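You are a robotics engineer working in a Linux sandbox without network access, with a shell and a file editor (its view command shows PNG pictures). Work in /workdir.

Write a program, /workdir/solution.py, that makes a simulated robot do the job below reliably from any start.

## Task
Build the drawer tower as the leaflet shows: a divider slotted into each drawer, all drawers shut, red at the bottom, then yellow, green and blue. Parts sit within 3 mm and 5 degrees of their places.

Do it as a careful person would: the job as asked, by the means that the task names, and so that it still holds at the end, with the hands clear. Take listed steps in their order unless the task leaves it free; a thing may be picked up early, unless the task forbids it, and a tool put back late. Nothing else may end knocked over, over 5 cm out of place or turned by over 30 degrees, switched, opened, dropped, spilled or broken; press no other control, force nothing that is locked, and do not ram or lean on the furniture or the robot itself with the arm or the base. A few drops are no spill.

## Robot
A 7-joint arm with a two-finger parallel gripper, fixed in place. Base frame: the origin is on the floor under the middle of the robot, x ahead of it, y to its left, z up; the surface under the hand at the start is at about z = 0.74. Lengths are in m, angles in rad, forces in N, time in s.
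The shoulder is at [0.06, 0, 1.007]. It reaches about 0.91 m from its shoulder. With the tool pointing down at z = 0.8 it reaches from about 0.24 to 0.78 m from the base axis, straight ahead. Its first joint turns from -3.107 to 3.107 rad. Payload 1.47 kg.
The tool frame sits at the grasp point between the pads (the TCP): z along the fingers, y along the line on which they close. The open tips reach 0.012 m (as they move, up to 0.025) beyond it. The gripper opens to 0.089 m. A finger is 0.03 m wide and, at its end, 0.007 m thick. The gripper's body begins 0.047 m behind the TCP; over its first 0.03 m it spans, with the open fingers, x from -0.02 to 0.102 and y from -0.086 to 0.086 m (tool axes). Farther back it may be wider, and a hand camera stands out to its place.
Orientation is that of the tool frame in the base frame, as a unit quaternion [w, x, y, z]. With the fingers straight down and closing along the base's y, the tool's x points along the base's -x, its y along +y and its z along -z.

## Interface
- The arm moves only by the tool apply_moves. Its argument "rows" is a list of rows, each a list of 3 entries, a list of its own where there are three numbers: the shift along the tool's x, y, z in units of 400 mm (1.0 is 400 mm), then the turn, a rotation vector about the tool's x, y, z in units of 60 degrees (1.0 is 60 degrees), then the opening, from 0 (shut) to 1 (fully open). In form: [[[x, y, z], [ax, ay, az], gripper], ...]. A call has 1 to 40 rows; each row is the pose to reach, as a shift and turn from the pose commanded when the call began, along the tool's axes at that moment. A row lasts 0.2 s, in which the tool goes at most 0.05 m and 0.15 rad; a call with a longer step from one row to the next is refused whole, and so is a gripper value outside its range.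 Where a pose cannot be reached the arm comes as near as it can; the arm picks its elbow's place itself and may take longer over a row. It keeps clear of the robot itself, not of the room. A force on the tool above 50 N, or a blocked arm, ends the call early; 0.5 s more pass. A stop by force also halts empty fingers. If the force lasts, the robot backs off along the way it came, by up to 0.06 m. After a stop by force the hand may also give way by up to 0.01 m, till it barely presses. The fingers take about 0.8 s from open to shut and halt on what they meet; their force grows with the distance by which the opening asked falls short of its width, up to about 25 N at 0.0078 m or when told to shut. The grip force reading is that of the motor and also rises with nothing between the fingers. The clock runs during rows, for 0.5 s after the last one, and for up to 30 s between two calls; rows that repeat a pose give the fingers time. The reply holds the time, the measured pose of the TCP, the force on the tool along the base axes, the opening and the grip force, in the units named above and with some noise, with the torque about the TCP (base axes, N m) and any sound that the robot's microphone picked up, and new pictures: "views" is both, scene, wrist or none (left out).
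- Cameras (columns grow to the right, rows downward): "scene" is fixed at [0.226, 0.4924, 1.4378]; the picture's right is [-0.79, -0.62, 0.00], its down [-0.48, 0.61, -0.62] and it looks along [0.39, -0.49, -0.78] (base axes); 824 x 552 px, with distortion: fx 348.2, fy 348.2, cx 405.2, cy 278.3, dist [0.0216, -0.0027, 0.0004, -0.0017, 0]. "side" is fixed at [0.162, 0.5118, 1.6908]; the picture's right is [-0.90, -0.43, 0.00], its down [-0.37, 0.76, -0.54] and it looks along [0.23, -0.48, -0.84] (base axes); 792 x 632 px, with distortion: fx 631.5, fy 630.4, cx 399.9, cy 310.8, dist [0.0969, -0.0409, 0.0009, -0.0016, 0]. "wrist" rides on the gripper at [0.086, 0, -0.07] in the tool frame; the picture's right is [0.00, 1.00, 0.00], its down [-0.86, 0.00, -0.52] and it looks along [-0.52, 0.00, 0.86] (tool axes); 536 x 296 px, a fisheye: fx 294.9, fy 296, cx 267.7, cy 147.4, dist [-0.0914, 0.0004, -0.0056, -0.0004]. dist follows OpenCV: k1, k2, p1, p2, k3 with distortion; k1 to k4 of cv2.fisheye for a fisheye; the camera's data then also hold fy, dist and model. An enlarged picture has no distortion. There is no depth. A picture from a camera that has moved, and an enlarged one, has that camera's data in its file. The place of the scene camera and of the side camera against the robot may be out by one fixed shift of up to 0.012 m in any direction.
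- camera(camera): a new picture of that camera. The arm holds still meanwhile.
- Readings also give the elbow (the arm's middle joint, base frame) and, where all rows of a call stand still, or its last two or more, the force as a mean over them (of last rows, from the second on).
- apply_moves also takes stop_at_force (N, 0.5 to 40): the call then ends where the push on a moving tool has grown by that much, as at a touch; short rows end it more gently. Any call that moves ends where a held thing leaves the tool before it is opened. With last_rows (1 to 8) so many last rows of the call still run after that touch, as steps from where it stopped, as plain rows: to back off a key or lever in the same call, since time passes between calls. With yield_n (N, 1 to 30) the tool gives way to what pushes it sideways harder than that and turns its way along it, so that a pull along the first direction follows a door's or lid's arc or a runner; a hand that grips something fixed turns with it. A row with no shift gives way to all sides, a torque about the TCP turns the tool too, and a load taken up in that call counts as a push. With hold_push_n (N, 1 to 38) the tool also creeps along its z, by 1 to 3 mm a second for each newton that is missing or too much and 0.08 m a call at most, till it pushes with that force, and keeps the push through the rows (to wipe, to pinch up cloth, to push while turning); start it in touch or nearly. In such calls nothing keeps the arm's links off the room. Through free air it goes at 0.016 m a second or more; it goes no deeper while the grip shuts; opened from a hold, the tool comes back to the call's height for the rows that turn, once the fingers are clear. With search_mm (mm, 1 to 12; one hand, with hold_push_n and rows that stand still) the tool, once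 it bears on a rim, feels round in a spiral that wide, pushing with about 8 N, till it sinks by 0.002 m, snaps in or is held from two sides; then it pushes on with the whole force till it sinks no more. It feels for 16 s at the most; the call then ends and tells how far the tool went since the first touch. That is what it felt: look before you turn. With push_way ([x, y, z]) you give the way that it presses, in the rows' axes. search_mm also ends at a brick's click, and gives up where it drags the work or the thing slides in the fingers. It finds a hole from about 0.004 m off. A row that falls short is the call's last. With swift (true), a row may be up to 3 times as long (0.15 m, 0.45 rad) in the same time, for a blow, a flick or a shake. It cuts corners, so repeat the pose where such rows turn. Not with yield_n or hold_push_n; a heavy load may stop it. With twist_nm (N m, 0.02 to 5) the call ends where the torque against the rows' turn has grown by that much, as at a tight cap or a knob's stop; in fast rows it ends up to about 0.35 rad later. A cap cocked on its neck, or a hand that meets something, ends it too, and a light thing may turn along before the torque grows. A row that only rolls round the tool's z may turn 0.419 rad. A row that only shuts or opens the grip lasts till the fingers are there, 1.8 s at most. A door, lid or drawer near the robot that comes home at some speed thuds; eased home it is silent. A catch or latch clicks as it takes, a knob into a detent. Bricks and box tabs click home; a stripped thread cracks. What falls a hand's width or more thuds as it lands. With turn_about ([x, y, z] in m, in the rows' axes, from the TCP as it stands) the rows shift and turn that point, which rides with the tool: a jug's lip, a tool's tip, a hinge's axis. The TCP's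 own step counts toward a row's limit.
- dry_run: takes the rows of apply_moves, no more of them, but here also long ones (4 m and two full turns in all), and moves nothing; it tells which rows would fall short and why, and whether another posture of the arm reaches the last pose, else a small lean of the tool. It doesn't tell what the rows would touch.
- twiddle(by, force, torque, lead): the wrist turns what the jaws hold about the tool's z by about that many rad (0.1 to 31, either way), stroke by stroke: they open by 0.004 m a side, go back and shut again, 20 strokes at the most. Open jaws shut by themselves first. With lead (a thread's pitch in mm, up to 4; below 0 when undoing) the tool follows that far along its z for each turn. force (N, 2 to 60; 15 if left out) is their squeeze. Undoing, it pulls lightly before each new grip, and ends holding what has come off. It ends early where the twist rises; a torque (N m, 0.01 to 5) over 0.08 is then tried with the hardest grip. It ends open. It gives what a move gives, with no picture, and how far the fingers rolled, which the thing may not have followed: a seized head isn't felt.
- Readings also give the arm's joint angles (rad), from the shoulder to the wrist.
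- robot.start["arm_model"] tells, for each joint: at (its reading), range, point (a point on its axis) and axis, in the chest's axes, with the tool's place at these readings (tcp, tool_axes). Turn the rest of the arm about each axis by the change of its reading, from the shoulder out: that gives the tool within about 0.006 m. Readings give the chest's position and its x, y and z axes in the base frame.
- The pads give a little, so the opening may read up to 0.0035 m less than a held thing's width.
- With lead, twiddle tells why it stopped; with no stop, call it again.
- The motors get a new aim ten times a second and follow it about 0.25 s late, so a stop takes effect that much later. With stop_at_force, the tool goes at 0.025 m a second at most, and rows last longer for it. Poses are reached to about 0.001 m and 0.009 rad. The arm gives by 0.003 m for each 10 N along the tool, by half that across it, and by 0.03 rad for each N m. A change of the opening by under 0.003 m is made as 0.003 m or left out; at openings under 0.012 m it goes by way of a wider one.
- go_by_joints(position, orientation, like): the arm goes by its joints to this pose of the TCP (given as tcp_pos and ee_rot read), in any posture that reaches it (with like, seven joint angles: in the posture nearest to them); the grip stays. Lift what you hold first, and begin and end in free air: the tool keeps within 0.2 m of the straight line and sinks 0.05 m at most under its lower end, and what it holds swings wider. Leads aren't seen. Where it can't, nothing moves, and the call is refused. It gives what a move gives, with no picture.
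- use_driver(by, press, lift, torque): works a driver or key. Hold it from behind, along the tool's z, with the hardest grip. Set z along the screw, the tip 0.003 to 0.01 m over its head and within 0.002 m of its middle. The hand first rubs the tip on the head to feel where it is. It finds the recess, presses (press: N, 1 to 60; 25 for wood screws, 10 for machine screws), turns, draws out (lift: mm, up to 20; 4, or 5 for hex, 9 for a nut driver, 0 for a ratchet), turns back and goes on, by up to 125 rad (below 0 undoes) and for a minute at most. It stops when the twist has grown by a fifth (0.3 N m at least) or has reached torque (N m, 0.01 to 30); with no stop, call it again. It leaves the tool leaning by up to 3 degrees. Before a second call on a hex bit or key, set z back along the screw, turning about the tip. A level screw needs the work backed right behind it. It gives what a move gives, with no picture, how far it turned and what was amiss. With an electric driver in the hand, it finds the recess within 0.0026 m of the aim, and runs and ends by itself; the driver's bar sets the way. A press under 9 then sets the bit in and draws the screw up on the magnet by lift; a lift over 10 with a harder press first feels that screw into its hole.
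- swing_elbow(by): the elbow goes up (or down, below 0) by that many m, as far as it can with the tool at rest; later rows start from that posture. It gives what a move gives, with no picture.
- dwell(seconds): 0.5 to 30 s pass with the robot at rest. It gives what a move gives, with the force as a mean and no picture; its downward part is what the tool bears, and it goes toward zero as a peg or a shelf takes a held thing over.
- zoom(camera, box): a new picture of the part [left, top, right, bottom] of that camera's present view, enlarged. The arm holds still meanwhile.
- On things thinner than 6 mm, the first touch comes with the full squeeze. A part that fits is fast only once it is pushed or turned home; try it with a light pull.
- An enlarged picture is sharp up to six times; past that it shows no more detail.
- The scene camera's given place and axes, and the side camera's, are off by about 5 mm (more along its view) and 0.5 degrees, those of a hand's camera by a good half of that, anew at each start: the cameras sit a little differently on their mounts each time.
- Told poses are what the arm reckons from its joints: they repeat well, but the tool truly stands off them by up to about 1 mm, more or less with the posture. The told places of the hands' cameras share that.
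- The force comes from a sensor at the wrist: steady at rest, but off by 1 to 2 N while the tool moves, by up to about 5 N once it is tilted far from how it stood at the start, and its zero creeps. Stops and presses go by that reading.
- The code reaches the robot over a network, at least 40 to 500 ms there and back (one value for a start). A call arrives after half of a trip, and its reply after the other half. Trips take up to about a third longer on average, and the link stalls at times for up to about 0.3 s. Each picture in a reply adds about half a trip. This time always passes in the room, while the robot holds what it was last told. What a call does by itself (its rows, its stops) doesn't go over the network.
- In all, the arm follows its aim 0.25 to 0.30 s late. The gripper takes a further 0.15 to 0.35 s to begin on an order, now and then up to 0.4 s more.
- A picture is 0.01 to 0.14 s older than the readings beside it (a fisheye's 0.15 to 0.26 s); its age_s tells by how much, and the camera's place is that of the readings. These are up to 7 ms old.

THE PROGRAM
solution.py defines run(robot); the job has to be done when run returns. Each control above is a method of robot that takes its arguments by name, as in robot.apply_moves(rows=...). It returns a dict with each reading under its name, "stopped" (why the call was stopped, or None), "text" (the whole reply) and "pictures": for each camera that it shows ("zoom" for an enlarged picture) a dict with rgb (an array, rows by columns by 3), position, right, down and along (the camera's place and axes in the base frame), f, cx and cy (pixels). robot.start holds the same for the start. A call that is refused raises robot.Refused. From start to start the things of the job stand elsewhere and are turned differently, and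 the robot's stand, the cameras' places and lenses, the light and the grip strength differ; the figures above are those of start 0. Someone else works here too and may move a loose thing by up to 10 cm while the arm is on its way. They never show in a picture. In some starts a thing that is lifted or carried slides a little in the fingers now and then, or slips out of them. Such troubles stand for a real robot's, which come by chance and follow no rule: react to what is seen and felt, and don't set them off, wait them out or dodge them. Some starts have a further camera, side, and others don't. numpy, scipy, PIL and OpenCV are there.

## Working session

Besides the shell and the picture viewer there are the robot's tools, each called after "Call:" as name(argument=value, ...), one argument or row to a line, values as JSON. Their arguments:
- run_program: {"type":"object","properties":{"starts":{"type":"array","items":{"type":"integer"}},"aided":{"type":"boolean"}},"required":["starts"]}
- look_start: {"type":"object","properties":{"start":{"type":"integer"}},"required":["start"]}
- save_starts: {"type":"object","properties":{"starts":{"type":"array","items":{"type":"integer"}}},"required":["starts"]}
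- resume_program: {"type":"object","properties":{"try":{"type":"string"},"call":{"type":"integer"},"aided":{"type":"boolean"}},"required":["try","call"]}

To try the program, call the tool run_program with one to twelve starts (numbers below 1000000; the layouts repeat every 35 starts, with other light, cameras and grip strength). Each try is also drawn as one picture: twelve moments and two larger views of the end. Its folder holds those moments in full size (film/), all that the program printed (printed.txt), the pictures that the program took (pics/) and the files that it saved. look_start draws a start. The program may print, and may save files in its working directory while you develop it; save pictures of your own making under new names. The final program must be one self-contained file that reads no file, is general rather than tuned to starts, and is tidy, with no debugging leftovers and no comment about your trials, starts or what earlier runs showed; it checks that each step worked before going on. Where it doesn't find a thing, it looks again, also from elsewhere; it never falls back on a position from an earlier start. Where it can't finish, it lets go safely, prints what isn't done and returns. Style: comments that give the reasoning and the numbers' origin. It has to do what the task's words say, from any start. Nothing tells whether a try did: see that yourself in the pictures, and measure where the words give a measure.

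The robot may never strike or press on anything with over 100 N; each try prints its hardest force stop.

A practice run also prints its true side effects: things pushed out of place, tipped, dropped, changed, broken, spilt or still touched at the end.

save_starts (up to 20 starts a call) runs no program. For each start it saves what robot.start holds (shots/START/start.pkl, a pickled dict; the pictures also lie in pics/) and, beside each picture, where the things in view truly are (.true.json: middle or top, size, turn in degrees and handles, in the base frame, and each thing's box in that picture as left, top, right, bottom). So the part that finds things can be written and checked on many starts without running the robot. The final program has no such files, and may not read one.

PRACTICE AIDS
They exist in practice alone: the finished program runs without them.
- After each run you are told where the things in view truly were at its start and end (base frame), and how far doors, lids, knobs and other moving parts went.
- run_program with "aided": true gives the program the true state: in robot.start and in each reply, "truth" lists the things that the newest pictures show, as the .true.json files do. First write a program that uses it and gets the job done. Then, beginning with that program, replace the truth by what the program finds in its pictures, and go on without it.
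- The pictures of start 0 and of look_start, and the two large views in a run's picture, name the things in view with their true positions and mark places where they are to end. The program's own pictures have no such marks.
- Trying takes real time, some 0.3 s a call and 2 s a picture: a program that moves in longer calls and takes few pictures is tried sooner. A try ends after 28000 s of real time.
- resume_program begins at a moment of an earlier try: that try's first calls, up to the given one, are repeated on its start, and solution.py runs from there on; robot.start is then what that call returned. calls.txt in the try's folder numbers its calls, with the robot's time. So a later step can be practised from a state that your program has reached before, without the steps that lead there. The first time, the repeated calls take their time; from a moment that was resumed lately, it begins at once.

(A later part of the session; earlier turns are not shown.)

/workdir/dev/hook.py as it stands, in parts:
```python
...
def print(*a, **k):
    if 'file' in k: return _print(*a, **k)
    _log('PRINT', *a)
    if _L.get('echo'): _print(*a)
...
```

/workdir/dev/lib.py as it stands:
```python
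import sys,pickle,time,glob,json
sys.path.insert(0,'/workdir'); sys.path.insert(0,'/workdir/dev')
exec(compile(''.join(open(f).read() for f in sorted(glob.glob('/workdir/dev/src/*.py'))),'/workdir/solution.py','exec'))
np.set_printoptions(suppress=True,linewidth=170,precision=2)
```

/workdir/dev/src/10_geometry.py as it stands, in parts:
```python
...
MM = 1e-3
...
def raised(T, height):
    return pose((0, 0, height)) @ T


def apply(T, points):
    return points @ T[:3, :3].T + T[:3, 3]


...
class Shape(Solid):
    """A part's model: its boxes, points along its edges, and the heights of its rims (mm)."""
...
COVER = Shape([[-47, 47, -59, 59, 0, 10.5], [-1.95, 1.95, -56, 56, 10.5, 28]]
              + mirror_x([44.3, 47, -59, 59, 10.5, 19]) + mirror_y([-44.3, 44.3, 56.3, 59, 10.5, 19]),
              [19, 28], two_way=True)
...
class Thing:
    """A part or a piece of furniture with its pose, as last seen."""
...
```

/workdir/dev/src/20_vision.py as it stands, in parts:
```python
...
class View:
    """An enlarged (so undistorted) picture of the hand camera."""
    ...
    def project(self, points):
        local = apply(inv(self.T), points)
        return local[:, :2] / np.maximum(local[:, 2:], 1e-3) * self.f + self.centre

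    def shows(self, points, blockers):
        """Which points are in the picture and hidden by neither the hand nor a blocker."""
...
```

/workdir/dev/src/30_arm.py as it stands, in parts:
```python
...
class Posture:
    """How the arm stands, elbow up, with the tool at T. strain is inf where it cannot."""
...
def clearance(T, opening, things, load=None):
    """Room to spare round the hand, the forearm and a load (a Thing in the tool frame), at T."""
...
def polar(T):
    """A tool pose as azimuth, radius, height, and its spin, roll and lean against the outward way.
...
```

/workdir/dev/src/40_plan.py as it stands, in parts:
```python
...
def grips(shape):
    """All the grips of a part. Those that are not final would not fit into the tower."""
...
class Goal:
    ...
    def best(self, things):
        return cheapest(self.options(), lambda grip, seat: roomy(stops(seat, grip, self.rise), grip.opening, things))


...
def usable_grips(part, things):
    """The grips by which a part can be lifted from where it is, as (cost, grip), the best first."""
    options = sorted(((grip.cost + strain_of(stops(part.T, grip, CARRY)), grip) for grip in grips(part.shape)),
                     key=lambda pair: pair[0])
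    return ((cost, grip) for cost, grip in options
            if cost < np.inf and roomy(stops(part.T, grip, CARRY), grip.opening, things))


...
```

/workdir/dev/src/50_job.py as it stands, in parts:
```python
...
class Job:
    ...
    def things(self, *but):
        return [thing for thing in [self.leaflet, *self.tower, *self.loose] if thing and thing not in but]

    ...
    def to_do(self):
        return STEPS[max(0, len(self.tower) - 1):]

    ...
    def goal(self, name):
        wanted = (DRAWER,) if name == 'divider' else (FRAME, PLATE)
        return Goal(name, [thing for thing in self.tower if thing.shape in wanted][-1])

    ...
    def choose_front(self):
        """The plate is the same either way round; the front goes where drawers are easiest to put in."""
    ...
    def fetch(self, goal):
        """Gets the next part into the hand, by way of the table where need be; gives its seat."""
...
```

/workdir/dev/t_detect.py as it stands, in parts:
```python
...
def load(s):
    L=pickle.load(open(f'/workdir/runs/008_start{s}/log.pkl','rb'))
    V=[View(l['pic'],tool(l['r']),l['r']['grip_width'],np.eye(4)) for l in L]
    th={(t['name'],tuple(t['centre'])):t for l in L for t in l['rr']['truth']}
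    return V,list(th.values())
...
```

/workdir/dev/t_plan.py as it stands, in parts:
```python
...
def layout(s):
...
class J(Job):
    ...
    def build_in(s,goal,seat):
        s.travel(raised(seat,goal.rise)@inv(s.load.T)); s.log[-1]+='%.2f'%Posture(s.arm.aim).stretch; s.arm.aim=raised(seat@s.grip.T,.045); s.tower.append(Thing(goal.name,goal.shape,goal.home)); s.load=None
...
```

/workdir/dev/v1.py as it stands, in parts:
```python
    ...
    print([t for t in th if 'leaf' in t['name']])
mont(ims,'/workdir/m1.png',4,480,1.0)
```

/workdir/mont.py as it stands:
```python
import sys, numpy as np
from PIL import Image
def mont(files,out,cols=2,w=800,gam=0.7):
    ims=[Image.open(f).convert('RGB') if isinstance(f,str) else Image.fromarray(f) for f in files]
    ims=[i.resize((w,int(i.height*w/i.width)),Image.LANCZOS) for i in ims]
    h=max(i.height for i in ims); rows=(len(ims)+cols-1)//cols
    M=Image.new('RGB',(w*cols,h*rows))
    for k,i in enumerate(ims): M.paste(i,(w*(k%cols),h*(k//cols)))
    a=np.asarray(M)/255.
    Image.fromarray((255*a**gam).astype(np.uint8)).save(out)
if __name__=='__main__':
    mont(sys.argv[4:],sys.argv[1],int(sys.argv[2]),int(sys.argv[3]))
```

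Call:
run_program(
  starts=[0],
)

```text
start 0: the program ran to its end; ended at 518 s after 291 calls; force stops 0; side effects: none; picture: runs/009_start0/film.png
truly, at the start (base frame, m): weighted foot plate middle [0.597, 0.064, 0.749], turned -155.0 degrees; tier frame middle [0.429, 0.179, 0.763], turned -90.0 degrees; red stacking drawer middle [0.653, -0.266, 0.757], turned 22.0 degrees; black divider middle [0.343, -0.362, 0.758], turned -87.0 degrees; tier frame middle [0.43, 0.035, 0.763], turned 142.0 degrees; yellow stacking drawer middle [0.424, -0.12, 0.757], turned -87.0 degrees; black divider middle [0.379, -0.36, 0.758], turned -87.0 degrees; tier frame middle [0.606, 0.253, 0.763], turned 2.0 degrees; green stacking drawer middle [0.62, -0.092, 0.757], turned -88.0 degrees; black divider middle [0.415, -0.358, 0.758], turned -87.0 degrees; tier frame middle [0.459, 0.416, 0.763], turned -66.0 degrees; blue stacking drawer middle [0.403, -0.239, 0.757], turned -97.0 degrees; black divider middle [0.451, -0.356, 0.758], turned -87.0 degrees; tower top cover middle [0.603, -0.436, 0.754], turned 60.0 degrees; divider block middle [0.397, -0.359, 0.746], turned -87.0 degrees
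truly, at the end (base frame, m): weighted foot plate middle [0.597, 0.064, 0.749], turned -155.0 degrees; tier frame middle [0.596, 0.064, 0.855], turned 25.0 degrees; red stacking drawer middle [0.602, 0.052, 0.772], turned 24.0 degrees; black divider middle [0.597, 0.064, 0.892], turned -156.0 degrees; tier frame middle [0.597, 0.064, 0.775], turned 25.0 degrees; yellow stacking drawer middle [0.601, 0.051, 0.812], turned 25.0 degrees; black divider middle [0.597, 0.064, 0.852], turned -156.0 degrees; tier frame middle [0.596, 0.064, 0.815], turned 25.0 degrees; green stacking drawer middle [0.602, 0.052, 0.852], turned 25.0 degrees; black divider middle [0.596, 0.063, 0.812], turned -155.0 degrees; tier frame middle [0.595, 0.065, 0.895], turned 25.0 degrees; blue stacking drawer middle [0.601, 0.052, 0.892], turned 24.0 degrees; black divider middle [0.597, 0.064, 0.772], turned -156.0 degrees; tower top cover middle [0.595, 0.065, 0.926], turned 25.0 degrees
```

View /workdir/runs/009_start0/film.png

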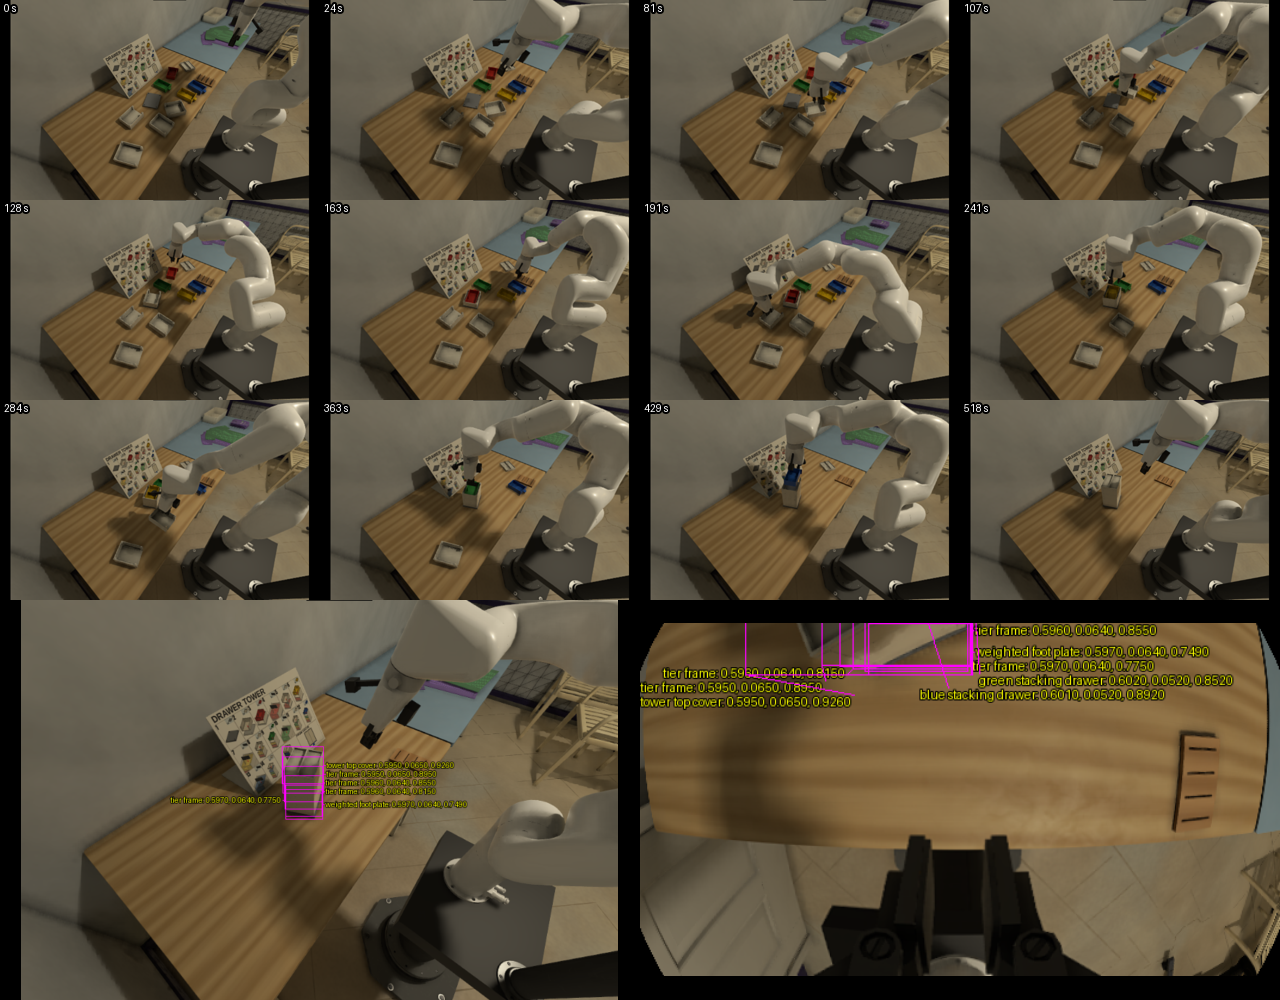

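```bash
cd /workdir && cut -c1-210 runs/009_start0/log.txt | sed -n 13,100p; grep -E "PRINT|END" runs/009_start0/log.txt
```

```text
  t=54 go/travel n=19 z=0.8600 err [ 0.1 -0.2  0.  -3.8  1.3 -3.5] F [-0.3, 0.2, 0.2] w 0.0888 j3 0.61 j6 0.76 j7 0.64  
  t=59 go/travel n=19 z=0.9003 err [-0.6 -0.1  0.3  0.8 -1.8  0.6] F [0.0, 0.1, 0.1] w 0.0888 j3 0.46 j6 0.89 j7 -0.87  
  t=63 go/travel n=19 z=0.8604 err [ 0.1  0.3  0.4  1.  -2.6 -1.4] F [-0.1, 0.0, 0.3] w 0.0888 j3 0.30 j6 0.75 j7 -2.25  
  M [ 0.4  0.5  0.6 -1.2  0.9 -1.3] [('leaflet', [889.6, -52.6], -88.3), ('frame', [430.0, 34.3], 141.9), ('frame', [429.2, 178.0], -89.5), ('yellow drawer', [424.7, -121.2], -86.7), ('frame', [606.5, 251.9], 1
> pick frame  ('grip', array([-45.6,   0. ,  42.5]), np.float64(-0.0)) cpu 36
  t=81 grip/pick n=2 z=0.8604 err [-0.   0.3  0.4  1.  -2.6 -1.4] F [-0.2, -0.1, 0.3] w 0.0181 j3 0.30 j6 0.75 j7 -2.25  
  t=91 go/travel n=43 z=0.8348 err [ 0.2 -0.4 -0.   0.9 -1.8  0.8] F [-0.2, 0.1, 0.3] w 0.0181 j3 0.33 j6 0.68 j7 2.25  
    fit v[12] pick frame m=0.64 seen=0.63 f=474 d [ 0.1 -0.2  0.   0.   0.   0.8]
    fit v[12] pick frame m=0.53 seen=0.64 f=474 d [-0.   0.2 -0.   0.   0.   0.6]
  t=93 go/line n=2 z=0.8222 err [-0.2  0.4 -0.3 -0.  -0.  -0. ] F [-0.2, -0.2, 0.2] w 0.0181 j3 0.33 j6 0.64 j7 2.27  
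  t=95 feel/pick n=10 z=0.7820 err [-0.1  0.  -0.5 -0.  -0.   2.6] F [-0.2, 0.1, 0.3] w 0.0181 j3 0.31 j6 0.52 j7 2.32  
  t=97 grip/pick n=2 z=0.7821 err [-0.1  0.  -0.4 -0.  -0.   2.6] F [-0.2, 0.0, 0.3] w 0.0028 j3 0.31 j6 0.52 j7 2.32  
  t=99 go/pick n=9 z=0.8507 err [-0.3  0.   0.2 -0.  -0.  -0. ] F [-0.4, -0.1, -0.5] w 0.0028 j3 0.32 j6 0.73 j7 2.24  
    fit v[13] pick frame m=0.75 seen=0.44 f=203 d [-1.4 -0.  -0.4  0.6  9.2  2.5]
> build_in frame  cpu 36
  t=113 go/travel n=54 z=0.8163 err [ 0.2 -0.3  0.2 -0.4  2.  -3.4] F [-0.2, 0.1, -0.2] w 0.0028 j3 0.57 j6 0.73 j7 -1.71  
    fit v[14] measure_both frame m=0.67 seen=0.44 f=191 d [ 1.  -0.3  0.5  3.8  0.6 -0.6]
    fit v[14] build_in plate m=0.64 seen=0.32 f=191 d [-0.   1.8  0.   0.   0.   0.8]
  t=114 go/line n=2 z=0.8045 err [-0.1 -0.6 -0.1 -2.1  0.2  2.4] F [-0.2, 0.1, -0.1] w 0.0028 j3 0.55 j6 0.70 j7 -1.69  
    fit v[15] measure_both frame m=0.68 seen=0.44 f=193 d [ 0.5  0.2  0.1 -2.  -0.4  0.6]
    fit v[15] build_in plate m=0.55 seen=0.41 f=193 d [ 0.2  0.2  0.   0.   0.  -0.3]
  t=116 go/line n=2 z=0.8031 err [-0.   0.  -0.4 -3.7 -1.1  3.2] F [-0.3, -0.1, -0.4] w 0.0028 j3 0.55 j6 0.70 j7 -1.69  
  t=117 go/settle n=4 z=0.8035 err [ 0.2 -0.4  0.  -0.5  4.  -1.2] F [-0.2, 0.2, -0.4] w 0.0028 j3 0.55 j6 0.70 j7 -1.69  
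  t=119 feel/build_in n=3 z=0.7940 err [ 0.6 -0.9  1.5 -0.5  4.  -1.2] F [0.4, -0.5, 0.4] w 0.0028 j3 0.54 j6 0.68 j7 -1.68 stopped in row 3: the force on the tool changed by as much as was asked; the commanded
    fit v[16] measure_both frame m=0.69 seen=0.43 f=194 d [-0.2 -0.3  0.   0.3  0.4 -0.1]
    fit v[16] build_in plate m=0.63 seen=0.30 f=194 d [ 0.  -0.1  0.   0.   0.  -0.4]
  t=120 grip/let_go n=2 z=0.7943 err [-1.   0.9  0.3 -0.5  4.  -1.2] F [-0.2, -0.1, 0.2] w 0.0181 j3 0.54 j6 0.68 j7 -1.68  
  t=122 go/line n=6 z=0.8402 err [-0.6  0.3  1.2 -1.  -0.5  0.5] F [0.0, -0.2, 0.2] w 0.0181 j3 0.59 j6 0.78 j7 -1.74  
    fit v[17] w frame m=0.66 seen=0.70 f=446 d [-0.7 -1.1  0.3  3.3 11.3 -2.4]
PRINT frame 0.66 [-0.7 -1.1  0.3] [ 3. 11. -2.]
> pick red drawer  ('grip', array([ -0. , -79.3,  31.9]), np.float64(-0.15)) cpu 38
  t=124 grip/pick n=2 z=0.8398 err [-0.9  0.4  0.8 -1.6  2.3  0.5] F [-0.1, -0.2, 0.3] w 0.0379 j3 0.59 j6 0.78 j7 -1.74  
  t=128 go/travel n=17 z=0.8360 err [-0.9  0.9  0.2  1.5 -0.5  1.5] F [-0.5, 0.1, 0.4] w 0.0379 j3 0.32 j6 1.03 j7 -2.23  
    fit v[18] pick drawer m=0.70 seen=0.53 f=346 d [0.  0.6 0.  0.  0.  2.5]
    fit v[18] pick drawer m=0.57 seen=0.46 f=346 d [-0.   3.1 -0.   0.   0.   2.8]
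  t=130 go/line n=3 z=0.8070 err [-0.4  1.3  0.1  1.5 -0.5 -1. ] F [-0.3, -0.3, 0.6] w 0.0379 j3 0.31 j6 0.97 j7 -2.21  
  t=132 feel/pick n=9 z=0.7720 err [-0.3  0.5  0.1  1.5 -0.5 -1. ] F [-0.5, -0.1, 0.5] w 0.0379 j3 0.29 j6 0.92 j7 -2.20  
  t=134 grip/pick n=2 z=0.7723 err [-0.3  0.4  0.4  0.4 -2.2 -1. ] F [-0.4, -0.2, 0.5] w 0.0239 j3 0.29 j6 0.92 j7 -2.20  
  t=136 go/pick n=9 z=0.8403 err [-0.3  0.9  0.4  0.4 -2.2 -1. ] F [-0.5, -0.2, -0.1] w 0.0239 j3 0.31 j6 1.03 j7 -2.23  
    fit v[19] pick drawer m=0.60 seen=0.44 f=211 d [-0.3 -0.2  0.1  3.6  1.4  2.3]
> build_in red drawer  cpu 38
  t=141 go/travel n=17 z=0.8433 err [-0.2  0.6 -0.2  0.4  3.6 -1.7] F [-0.4, -0.3, -0.4] w 0.0239 j3 0.44 j6 0.86 j7 -1.68  
    fit v[20] measure_both drawer m=0.57 seen=0.44 f=211 d [ 0.3  0.3 -0.7 -4.4  3.5 -1. ]
    fit v[20] build_in frame m=0.00 seen=0.00 f=211 d [ 0.  0.  0.  0.  0. -0.]
  t=142 go/line n=2 z=0.8288 err [-0.5  1.   0.   1.7  0.7 -2.2] F [-0.2, -0.2, -0.2] w 0.0239 j3 0.43 j6 0.82 j7 -1.67  
    fit v[21] measure_both drawer m=0.56 seen=0.44 f=211 d [-0.1 -0.2 -0.2 -3.9 -0.8  0.1]
    fit v[21] build_in frame m=0.00 seen=0.00 f=211 d [ 0.  0.  0.  0.  0. -0.]
  t=143 go/line n=2 z=0.8276 err [-0.6  0.5 -0.  -1.5 -1.6 -2.1] F [-0.3, -0.1, -0.3] w 0.0239 j3 0.43 j6 0.82 j7 -1.67  
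  t=146 feel/build_in n=11 z=0.7875 err [-0.4  0.9  0.9 -0.4  0.2 -1.1] F [0.0, -0.4, 0.6] w 0.0239 j3 0.40 j6 0.74 j7 -1.63 stopped in row 11: the force on the tool changed by as much as was asked; the command
    fit v[22] measure_both drawer m=0.61 seen=0.43 f=211 d [ 0.4 -0.2  0.3  2.5 -0.7 -1.1]
    fit v[22] build_in frame m=0.71 seen=0.15 f=211 d [ 0.1 -1.2  0.   0.   0.  -1.3]
  t=148 go/line n=2 z=0.7873 err [ 0.1 -0.2 -0.5  1.  -1.3 -1.9] F [-0.5, -0.2, 0.3] w 0.0239 j3 0.39 j6 0.74 j7 -1.63  
  t=149 feel/build_in n=3 z=0.7875 err [-0.3 -0.  -0.3  1.  -1.3 -1.9] F [-0.2, -0.8, 0.3] w 0.0239 j3 0.40 j6 0.74 j7 -1.61  
  t=151 grip/let_go n=2 z=0.7875 err [-0.3 -0.  -0.3  1.  -1.3 -1.9] F [-0.4, -0.4, 0.2] w 0.0377 j3 0.40 j6 0.74 j7 -1.61  
  t=152 go/line n=6 z=0.8330 err [-0.3  0.2  0.2  1.  -1.3 -1.9] F [-0.3, -0.2, 0.2] w 0.0377 j3 0.44 j6 0.83 j7 -1.66  
    fit v[23] w drawer m=0.61 seen=0.49 f=312 d [-0.3 -0.  -0.   0.2  1.8 -0.2]
PRINT red drawer 0.61 [-0.3 -0.  -0. ] [ 0.  2. -0.]
> pick divider  ('grip', array([ 0. ,  0. , 38.4]), np.float64(0.0)) cpu 39
  t=154 grip/pick n=2 z=0.8331 err [-0.1  0.2  0.3  1.  -1.3 -1.9] F [-0.4, -0.2, 0.2] w 0.0127 j3 0.44 j6 0.83 j7 -1.66  
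  t=158 go/travel n=16 z=0.8349 err [-0.2 -0.  -0.1  1.3  4.3  2.6] F [-0.1, 0.0, 0.3] w 0.0127 j3 0.28 j6 0.82 j7 -2.27  
    fit v[24] pick block m=0.72 seen=0.71 f=324 d [ 0.5  0.1  0.   0.   0.  -3. ]
  t=160 go/line n=3 z=0.8102 err [-0.3  0.1 -0.2  1.3  4.3  4.2] F [-0.1, 0.1, 0.2] w 0.0127 j3 0.27 j6 0.76 j7 -2.26  
  t=162 feel/pick n=8 z=0.7821 err [-0.2  0.1 -0.3  1.3  4.3  5.6] F [-0.2, 0.0, 0.3] w 0.0127 j3 0.25 j6 0.70 j7 -2.24  
  t=163 grip/pick n=2 z=0.7820 err [-0.4  0.1 -0.4  1.3  4.3 -2.9] F [-0.1, 0.0, 0.4] w 0.0024 j3 0.25 j6 0.70 j7 -2.24  
  t=166 go/pick n=9 z=0.8499 err [ 0.4  0.4 -0.5  1.3  4.3 -2.9] F [-0.2, 0.0, 0.0] w 0.0024 j3 0.28 j6 0.86 j7 -2.27  
> build_in divider  cpu 40
  t=171 go/travel n=21 z=0.8482 err [-0.1 -0.1 -0.7 -1.   2.4  4.5] F [0.0, -0.3, 0.1] w 0.0024 j3 0.34 j6 0.87 j7 -0.20  
    fit v[26] build_in drawer m=0.67 seen=0.41 f=387 d [-0.7 -0.6  0.   0.   0.  -1. ]
  t=172 go/line n=2 z=0.8296 err [-0.7  0.3 -0.4 -0.6  0.5 -2.7] F [0.0, -0.1, 0.2] w 0.0024 j3 0.33 j6 0.82 j7 -0.18  
    fit v[27] build_in drawer m=0.68 seen=0.39 f=325 d [0.2 0.1 0.  0.  0.  0.8]
  t=174 go/line n=2 z=0.8288 err [-0.4  0.2 -0.2 -0.6  0.5 -3.5] F [-0.2, -0.2, 0.3] w 0.0024 j3 0.33 j6 0.82 j7 -0.18  
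  t=175 go/settle n=4 z=0.8288 err [-0.4  0.2 -0.2  1.4  0.9 -1.5] F [0.1, -0.1, 0.2] w 0.0024 j3 0.33 j6 0.82 j7 -0.19  
  t=178 feel/build_in n=9 z=0.7955 err [-0.1  0.1  0.6  1.4  0.9 -1.5] F [0.2, -0.1, 0.6] w 0.0024 j3 0.31 j6 0.75 j7 -0.17 stopped in row 9: the force on the tool changed by as much as was asked; the commanded
    fit v[28] build_in drawer m=0.70 seen=0.33 f=207 d [ 0.3 -0.3  0.   0.   0.  -4.4]
  t=180 grip/let_go n=2 z=0.7955 err [-0.1  0.   0.   1.4  0.9 -1.5] F [0.0, -0.1, 0.4] w 0.0127 j3 0.31 j6 0.75 j7 -0.17  
  t=181 go/line n=6 z=0.8412 err [-0.3  0.1  0.7  1.4  0.9 -1.5] F [-0.1, 0.0, 0.2] w 0.0127 j3 0.33 j6 0.85 j7 -0.20  
    fit v[29] w divider m=0.91 seen=0.34 f=1115 d [ 0.4 -0.1  0.4  0.4 -0.2  0.8]
PRINT divider 0.91 [ 0.4 -0.1  0.4] [ 0. -0.  1.]
> pick frame  ('grip', array([45.6,  0. , 42.5]), np.float64(-0.0)) cpu 40
  t=183 grip/pick n=2 z=0.8411 err [-0.2  0.1  0.6  1.4  0.9 -1.5] F [-0.1, 0.1, 0.1] w 0.0181 j3 0.33 j6 0.85 j7 -0.20  
  t=187 go/travel n=15 z=0.8347 err [-0.1 -0.3 -0.1 -0.   2.8 -2.5] F [-0.1, -0.1, 0.1] w 0.0181 j3 0.51 j6 1.09 j7 -0.98  
    fit v[30] pick frame m=0.53 seen=0.65 f=481 d [0.1 0.  0.  0.  0.  0.3]
    fit v[30] pick frame m=0.44 seen=0.65 f=481 d [-0.1 -0.1  0.   0.   0.   0.9]
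  t=188 go/line n=2 z=0.8224 err [-0.6 -0.3 -0.1 -0.   2.8 -2.9] F [-0.1, -0.2, 0.2] w 0.0181 j3 0.51 j6 1.06 j7 -0.97  
  t=191 feel/pick n=11 z=0.7823 err [ 0.2 -0.5 -0.2 -0.   2.8 -2.9] F [-0.1, 0.0, 0.3] w 0.0181 j3 0.48 j6 0.99 j7 -0.96  
  t=193 grip/pick n=2 z=0.7823 err [ 0.1 -0.5 -0.2 -0.   2.8 -2.9] F [0.0, -0.1, 0.4] w 0.0028 j3 0.48 j6 0.99 j7 -0.96  
  t=195 go/pick n=9 z=0.8503 err [-0.1 -0.  -0.2 -0.   2.8 -2.9] F [0.0, 0.0, -0.5] w 0.0028 j3 0.51 j6 1.12 j7 -0.99  
    fit v[31] pick frame m=0.63 seen=0.44 f=202 d [ 0.5 -0.1 -0.3  2.3  1.5 -5.4]
PRINT frame 0.66 [-0.7 -1.1  0.3] [ 3. 11. -2.]
PRINT red drawer 0.61 [-0.3 -0.  -0. ] [ 0.  2. -0.]
PRINT divider 0.91 [ 0.4 -0.1  0.4] [ 0. -0.  1.]
PRINT frame 0.58 [-0.1 -0.8  0.3] [-0. -9. -0.]
PRINT yellow drawer 0.63 [-0.9 -0.3 -0.3] [2. 2. 0.]
PRINT divider 0.87 [-0.4 -0.2  0.9] [11.  1.  1.]
PRINT frame 0.56 [0.6 0.3 0.6] [ -1. -10.   6.]
PRINT green drawer 0.63 [-0.1 -0.2 -0.4] [-5.  2.  1.]
PRINT divider 0.9 [ 0.3 -0.6  0.5] [-9.  1. -5.]
PRINT frame 0.59 [ 0.3  0.2 -0.1] [-1. -8.  5.]
PRINT blue drawer 0.62 [ 0.2 -0.4 -0.4] [-0.  2. -0.]
PRINT divider 0.89 [-0.1 -1.   0.4] [-11.  -8.   1.]
PRINT cover 0.82 [-1.2 -0.  -0.5] [-2.  4. -1.]
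END 14 clock 518.3 cpu 56
```

```bash
cd /workdir && cat > dev/ov.py <<'E'
from lib import *
from mont import mont
def mkview(r,M=None):
    rgb=cv2.imdecode(r['jpg'],1); t=r['told']
    v=View(dict(rgb=rgb,f=r['f'],cx=r['centre'][0],cy=r['centre'][1],right=t[:3,0],down=t[:3,1],along=t[:3,2],position=t[:3,3]),r['tool'],r['width'],r['M'] if M is None else M); return v
def draw(r,up=2,raw=False):
    v=mkview(r); im=(255*(v.rgb/255.)**.6).astype(np.uint8); im=cv2.resize(im,None,fx=up,fy=up,interpolation=cv2.INTER_CUBIC)
    last={}
    for f in r['fits']:
        if f[0] not in last or f[4]>last[f[0]][4]: last[f[0]]=f
    ths=[Thing(n,Shape(b,[0],pitch=1.5*MM),T) for n,b,T0,T,m in last.values()]
    for t,c in zip([] if raw else ths,[(255,0,255),(0,255,255),(255,255,0)]):
        P=apply(t.T,t.shape.points); s=v.shows(P,ths)
        for u in (v.project(P[s])+.5)*up-.5: cv2.circle(im,tuple(np.rint(u*8).astype(int)),6,c,-1,cv2.LINE_AA,3)
    cv2.putText(im,f"{r['id']} {r['by']}",(5,25),0,.9,(255,255,255),2)
    return im
if __name__=='__main__':
    V=pickle.load(open(glob.glob(f'/workdir/runs/{sys.argv[1]}')[0]+'/views.pkl','rb')); ids=sys.argv[2:]
    mont([draw(V[int(i.rstrip('r'))],raw=i.endswith('r')) for i in ids],'/workdir/m1.png',2 if len(ids)<=4 else 3,900 if len(ids)<=4 else 600,1)
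E
python3 dev/ov.py 009_start0 14 17 22 27
```

```text
(no output)
```

View /workdir/m1.png

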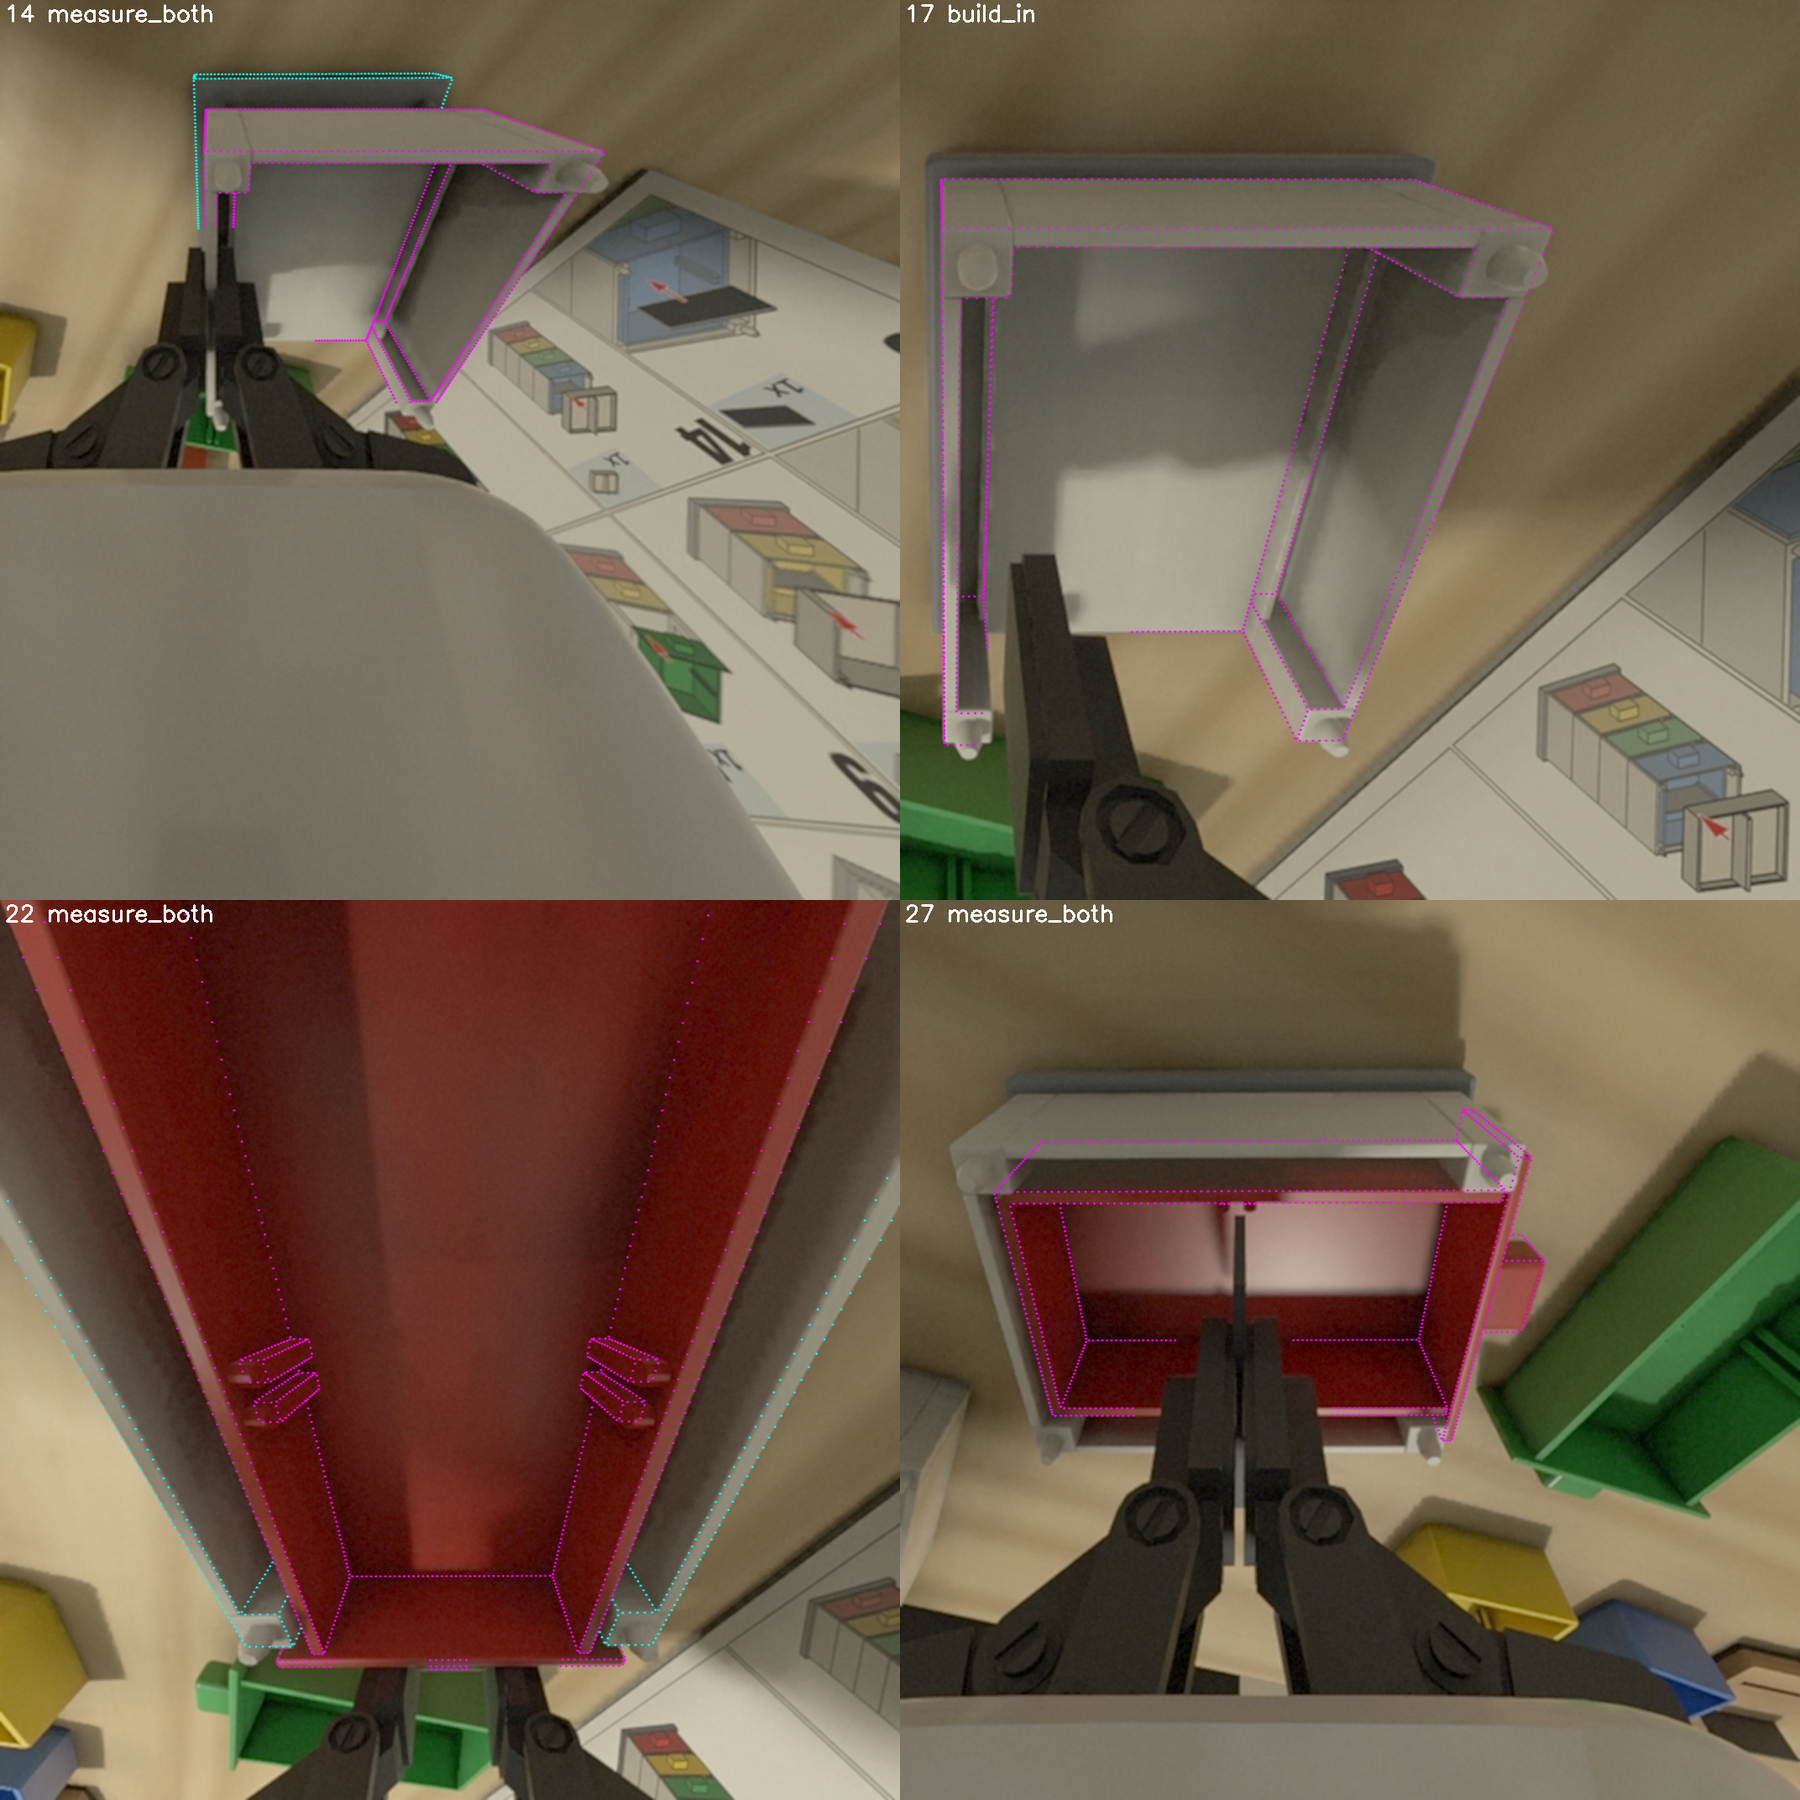

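```bash
cd /workdir && cat > dev/t_p2.py <<'E'
import sys; sys.argv=sys.argv[:1]
from t_plan import *
loose,leaf=layout(4)
j=J(loose,leaf); j.choose_front()
try:
    while j.to_do: g=j.goal(j.to_do[0]); j.build_in(g,j.fetch(g))
except Trouble as e: print(e)
c=[t for t in j.loose if 'cover' in t.name][0]
print(g.best(j.things(c)),[(round(a,2),polar(c.T@b.T)[3:]) for a,b in usable_grips(c,j.things(c))])
for gr in grips(COVER)[:13]:
    p=Posture(c.T@gr.T); print(polar(c.T@gr.T)[3:],round(p.stretch,3),round(p.bend,2),round(clearance(c.T@gr.T,gr.opening,j.things(c)),4),end=' | ')
    for s in g.seats:
        T=raised(s@gr.T,g.rise); p=Posture(T); print(round(p.stretch,3),round(p.bend,2),round(p.roll,2),round(clearance(s@gr.T,gr.opening,j.things(c)),4),end=' | ')
    print()
E
python3 dev/t_p2.py
cat > sm.sh <<'E'
#!/bin/bash
# summary of runs: ./sm.sh 010
for d in /workdir/runs/$1_start*; do echo "== $(basename $d) $(grep END $d/log.txt) parks $(grep -c '> park' $d/log.txt) feels $(grep -c 'feel/build_in\|feel/lower' $d/log.txt)"; grep -E "Trouble|Error|Refused|not done|left the|thud" $d/log.txt | cut -c1-${2:-200}; done
E
chmod +x sm.sh
```

```text
no way to take the cover to the tower
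(np.float64(0.03293035959064964), (<lib.Grip object at 0x7fb2befaf1c0>, array([[ 0.09,  1.  ,  0.  ,  0.74],
       [-1.  ,  0.09,  0.  ,  0.08],
       [ 0.  ,  0.  ,  1.  ,  0.91],
       [ 0.  ,  0.  ,  0.  ,  1.  ]]))) []
[0.48 0.   0.  ] 0.796 1.37 0.0107 | 0.642 1.55 0.03 0.0168 | 0.642 1.55 -3.11 0.0168 | 
[ 0.49 -0.    0.15] 0.762 1.23 0.0102 | 0.601 1.18 0.03 0.0182 | 0.683 1.83 -3.11 0.0179 | 
[ 0.49 -0.    0.3 ] 0.73 1.08 0.0102 | 0.561 0.9 0.04 0.019 | 0.724 1.97 -3.11 0.0188 | 
[ 0.49 -0.    0.45] 0.702 0.93 0.0102 | 0.522 0.63 0.05 0.0191 | 0.763 2.1 -3.11 0.0186 | 
[0.49 0.   0.6 ] 0.678 0.79 0.0102 | 0.486 0.36 0.07 0.0185 | 0.799 2.22 -3.11 0.018 | 
[ 0.49 -0.    0.75] 0.659 0.66 0.0103 | 0.455 0.11 -0.08 0.0179 | 0.833 2.34 -3.11 0.0175 | 
[0.49 0.   0.9 ] 0.646 0.51 0.0103 | 0.429 0.17 0.07 0.0173 | 0.864 2.46 -3.11 0.0171 | 
[ 0.48 -0.   -0.15] 0.833 1.51 0.0102 | 0.683 1.83 0.03 0.0179 | 0.601 1.18 -3.11 0.0182 | 
[ 0.48 -0.   -0.3 ] 0.87 1.65 0.0102 | 0.724 1.97 0.03 0.0188 | 0.561 0.9 -3.1 0.019 | 
[ 0.48 -0.   -0.45] 0.907 1.79 0.0102 | 0.763 2.1 0.03 0.0186 | 0.522 0.63 -3.09 0.0191 | 
[ 0.48  0.   -0.6 ] 0.944 1.92 0.0102 | 0.799 2.22 0.03 0.018 | 0.486 0.36 -3.07 0.0185 | 
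[ 0.48 -0.   -0.75] 0.978 2.04 0.0005 | 0.833 2.34 0.03 0.0175 | 0.455 0.11 3.06 0.0179 | 
[ 0.48  0.   -0.9 ] 1.011 2.16 -0.0169 | 0.864 2.46 0.03 0.0171 | 0.429 0.17 -3.08 0.0173 | 
```

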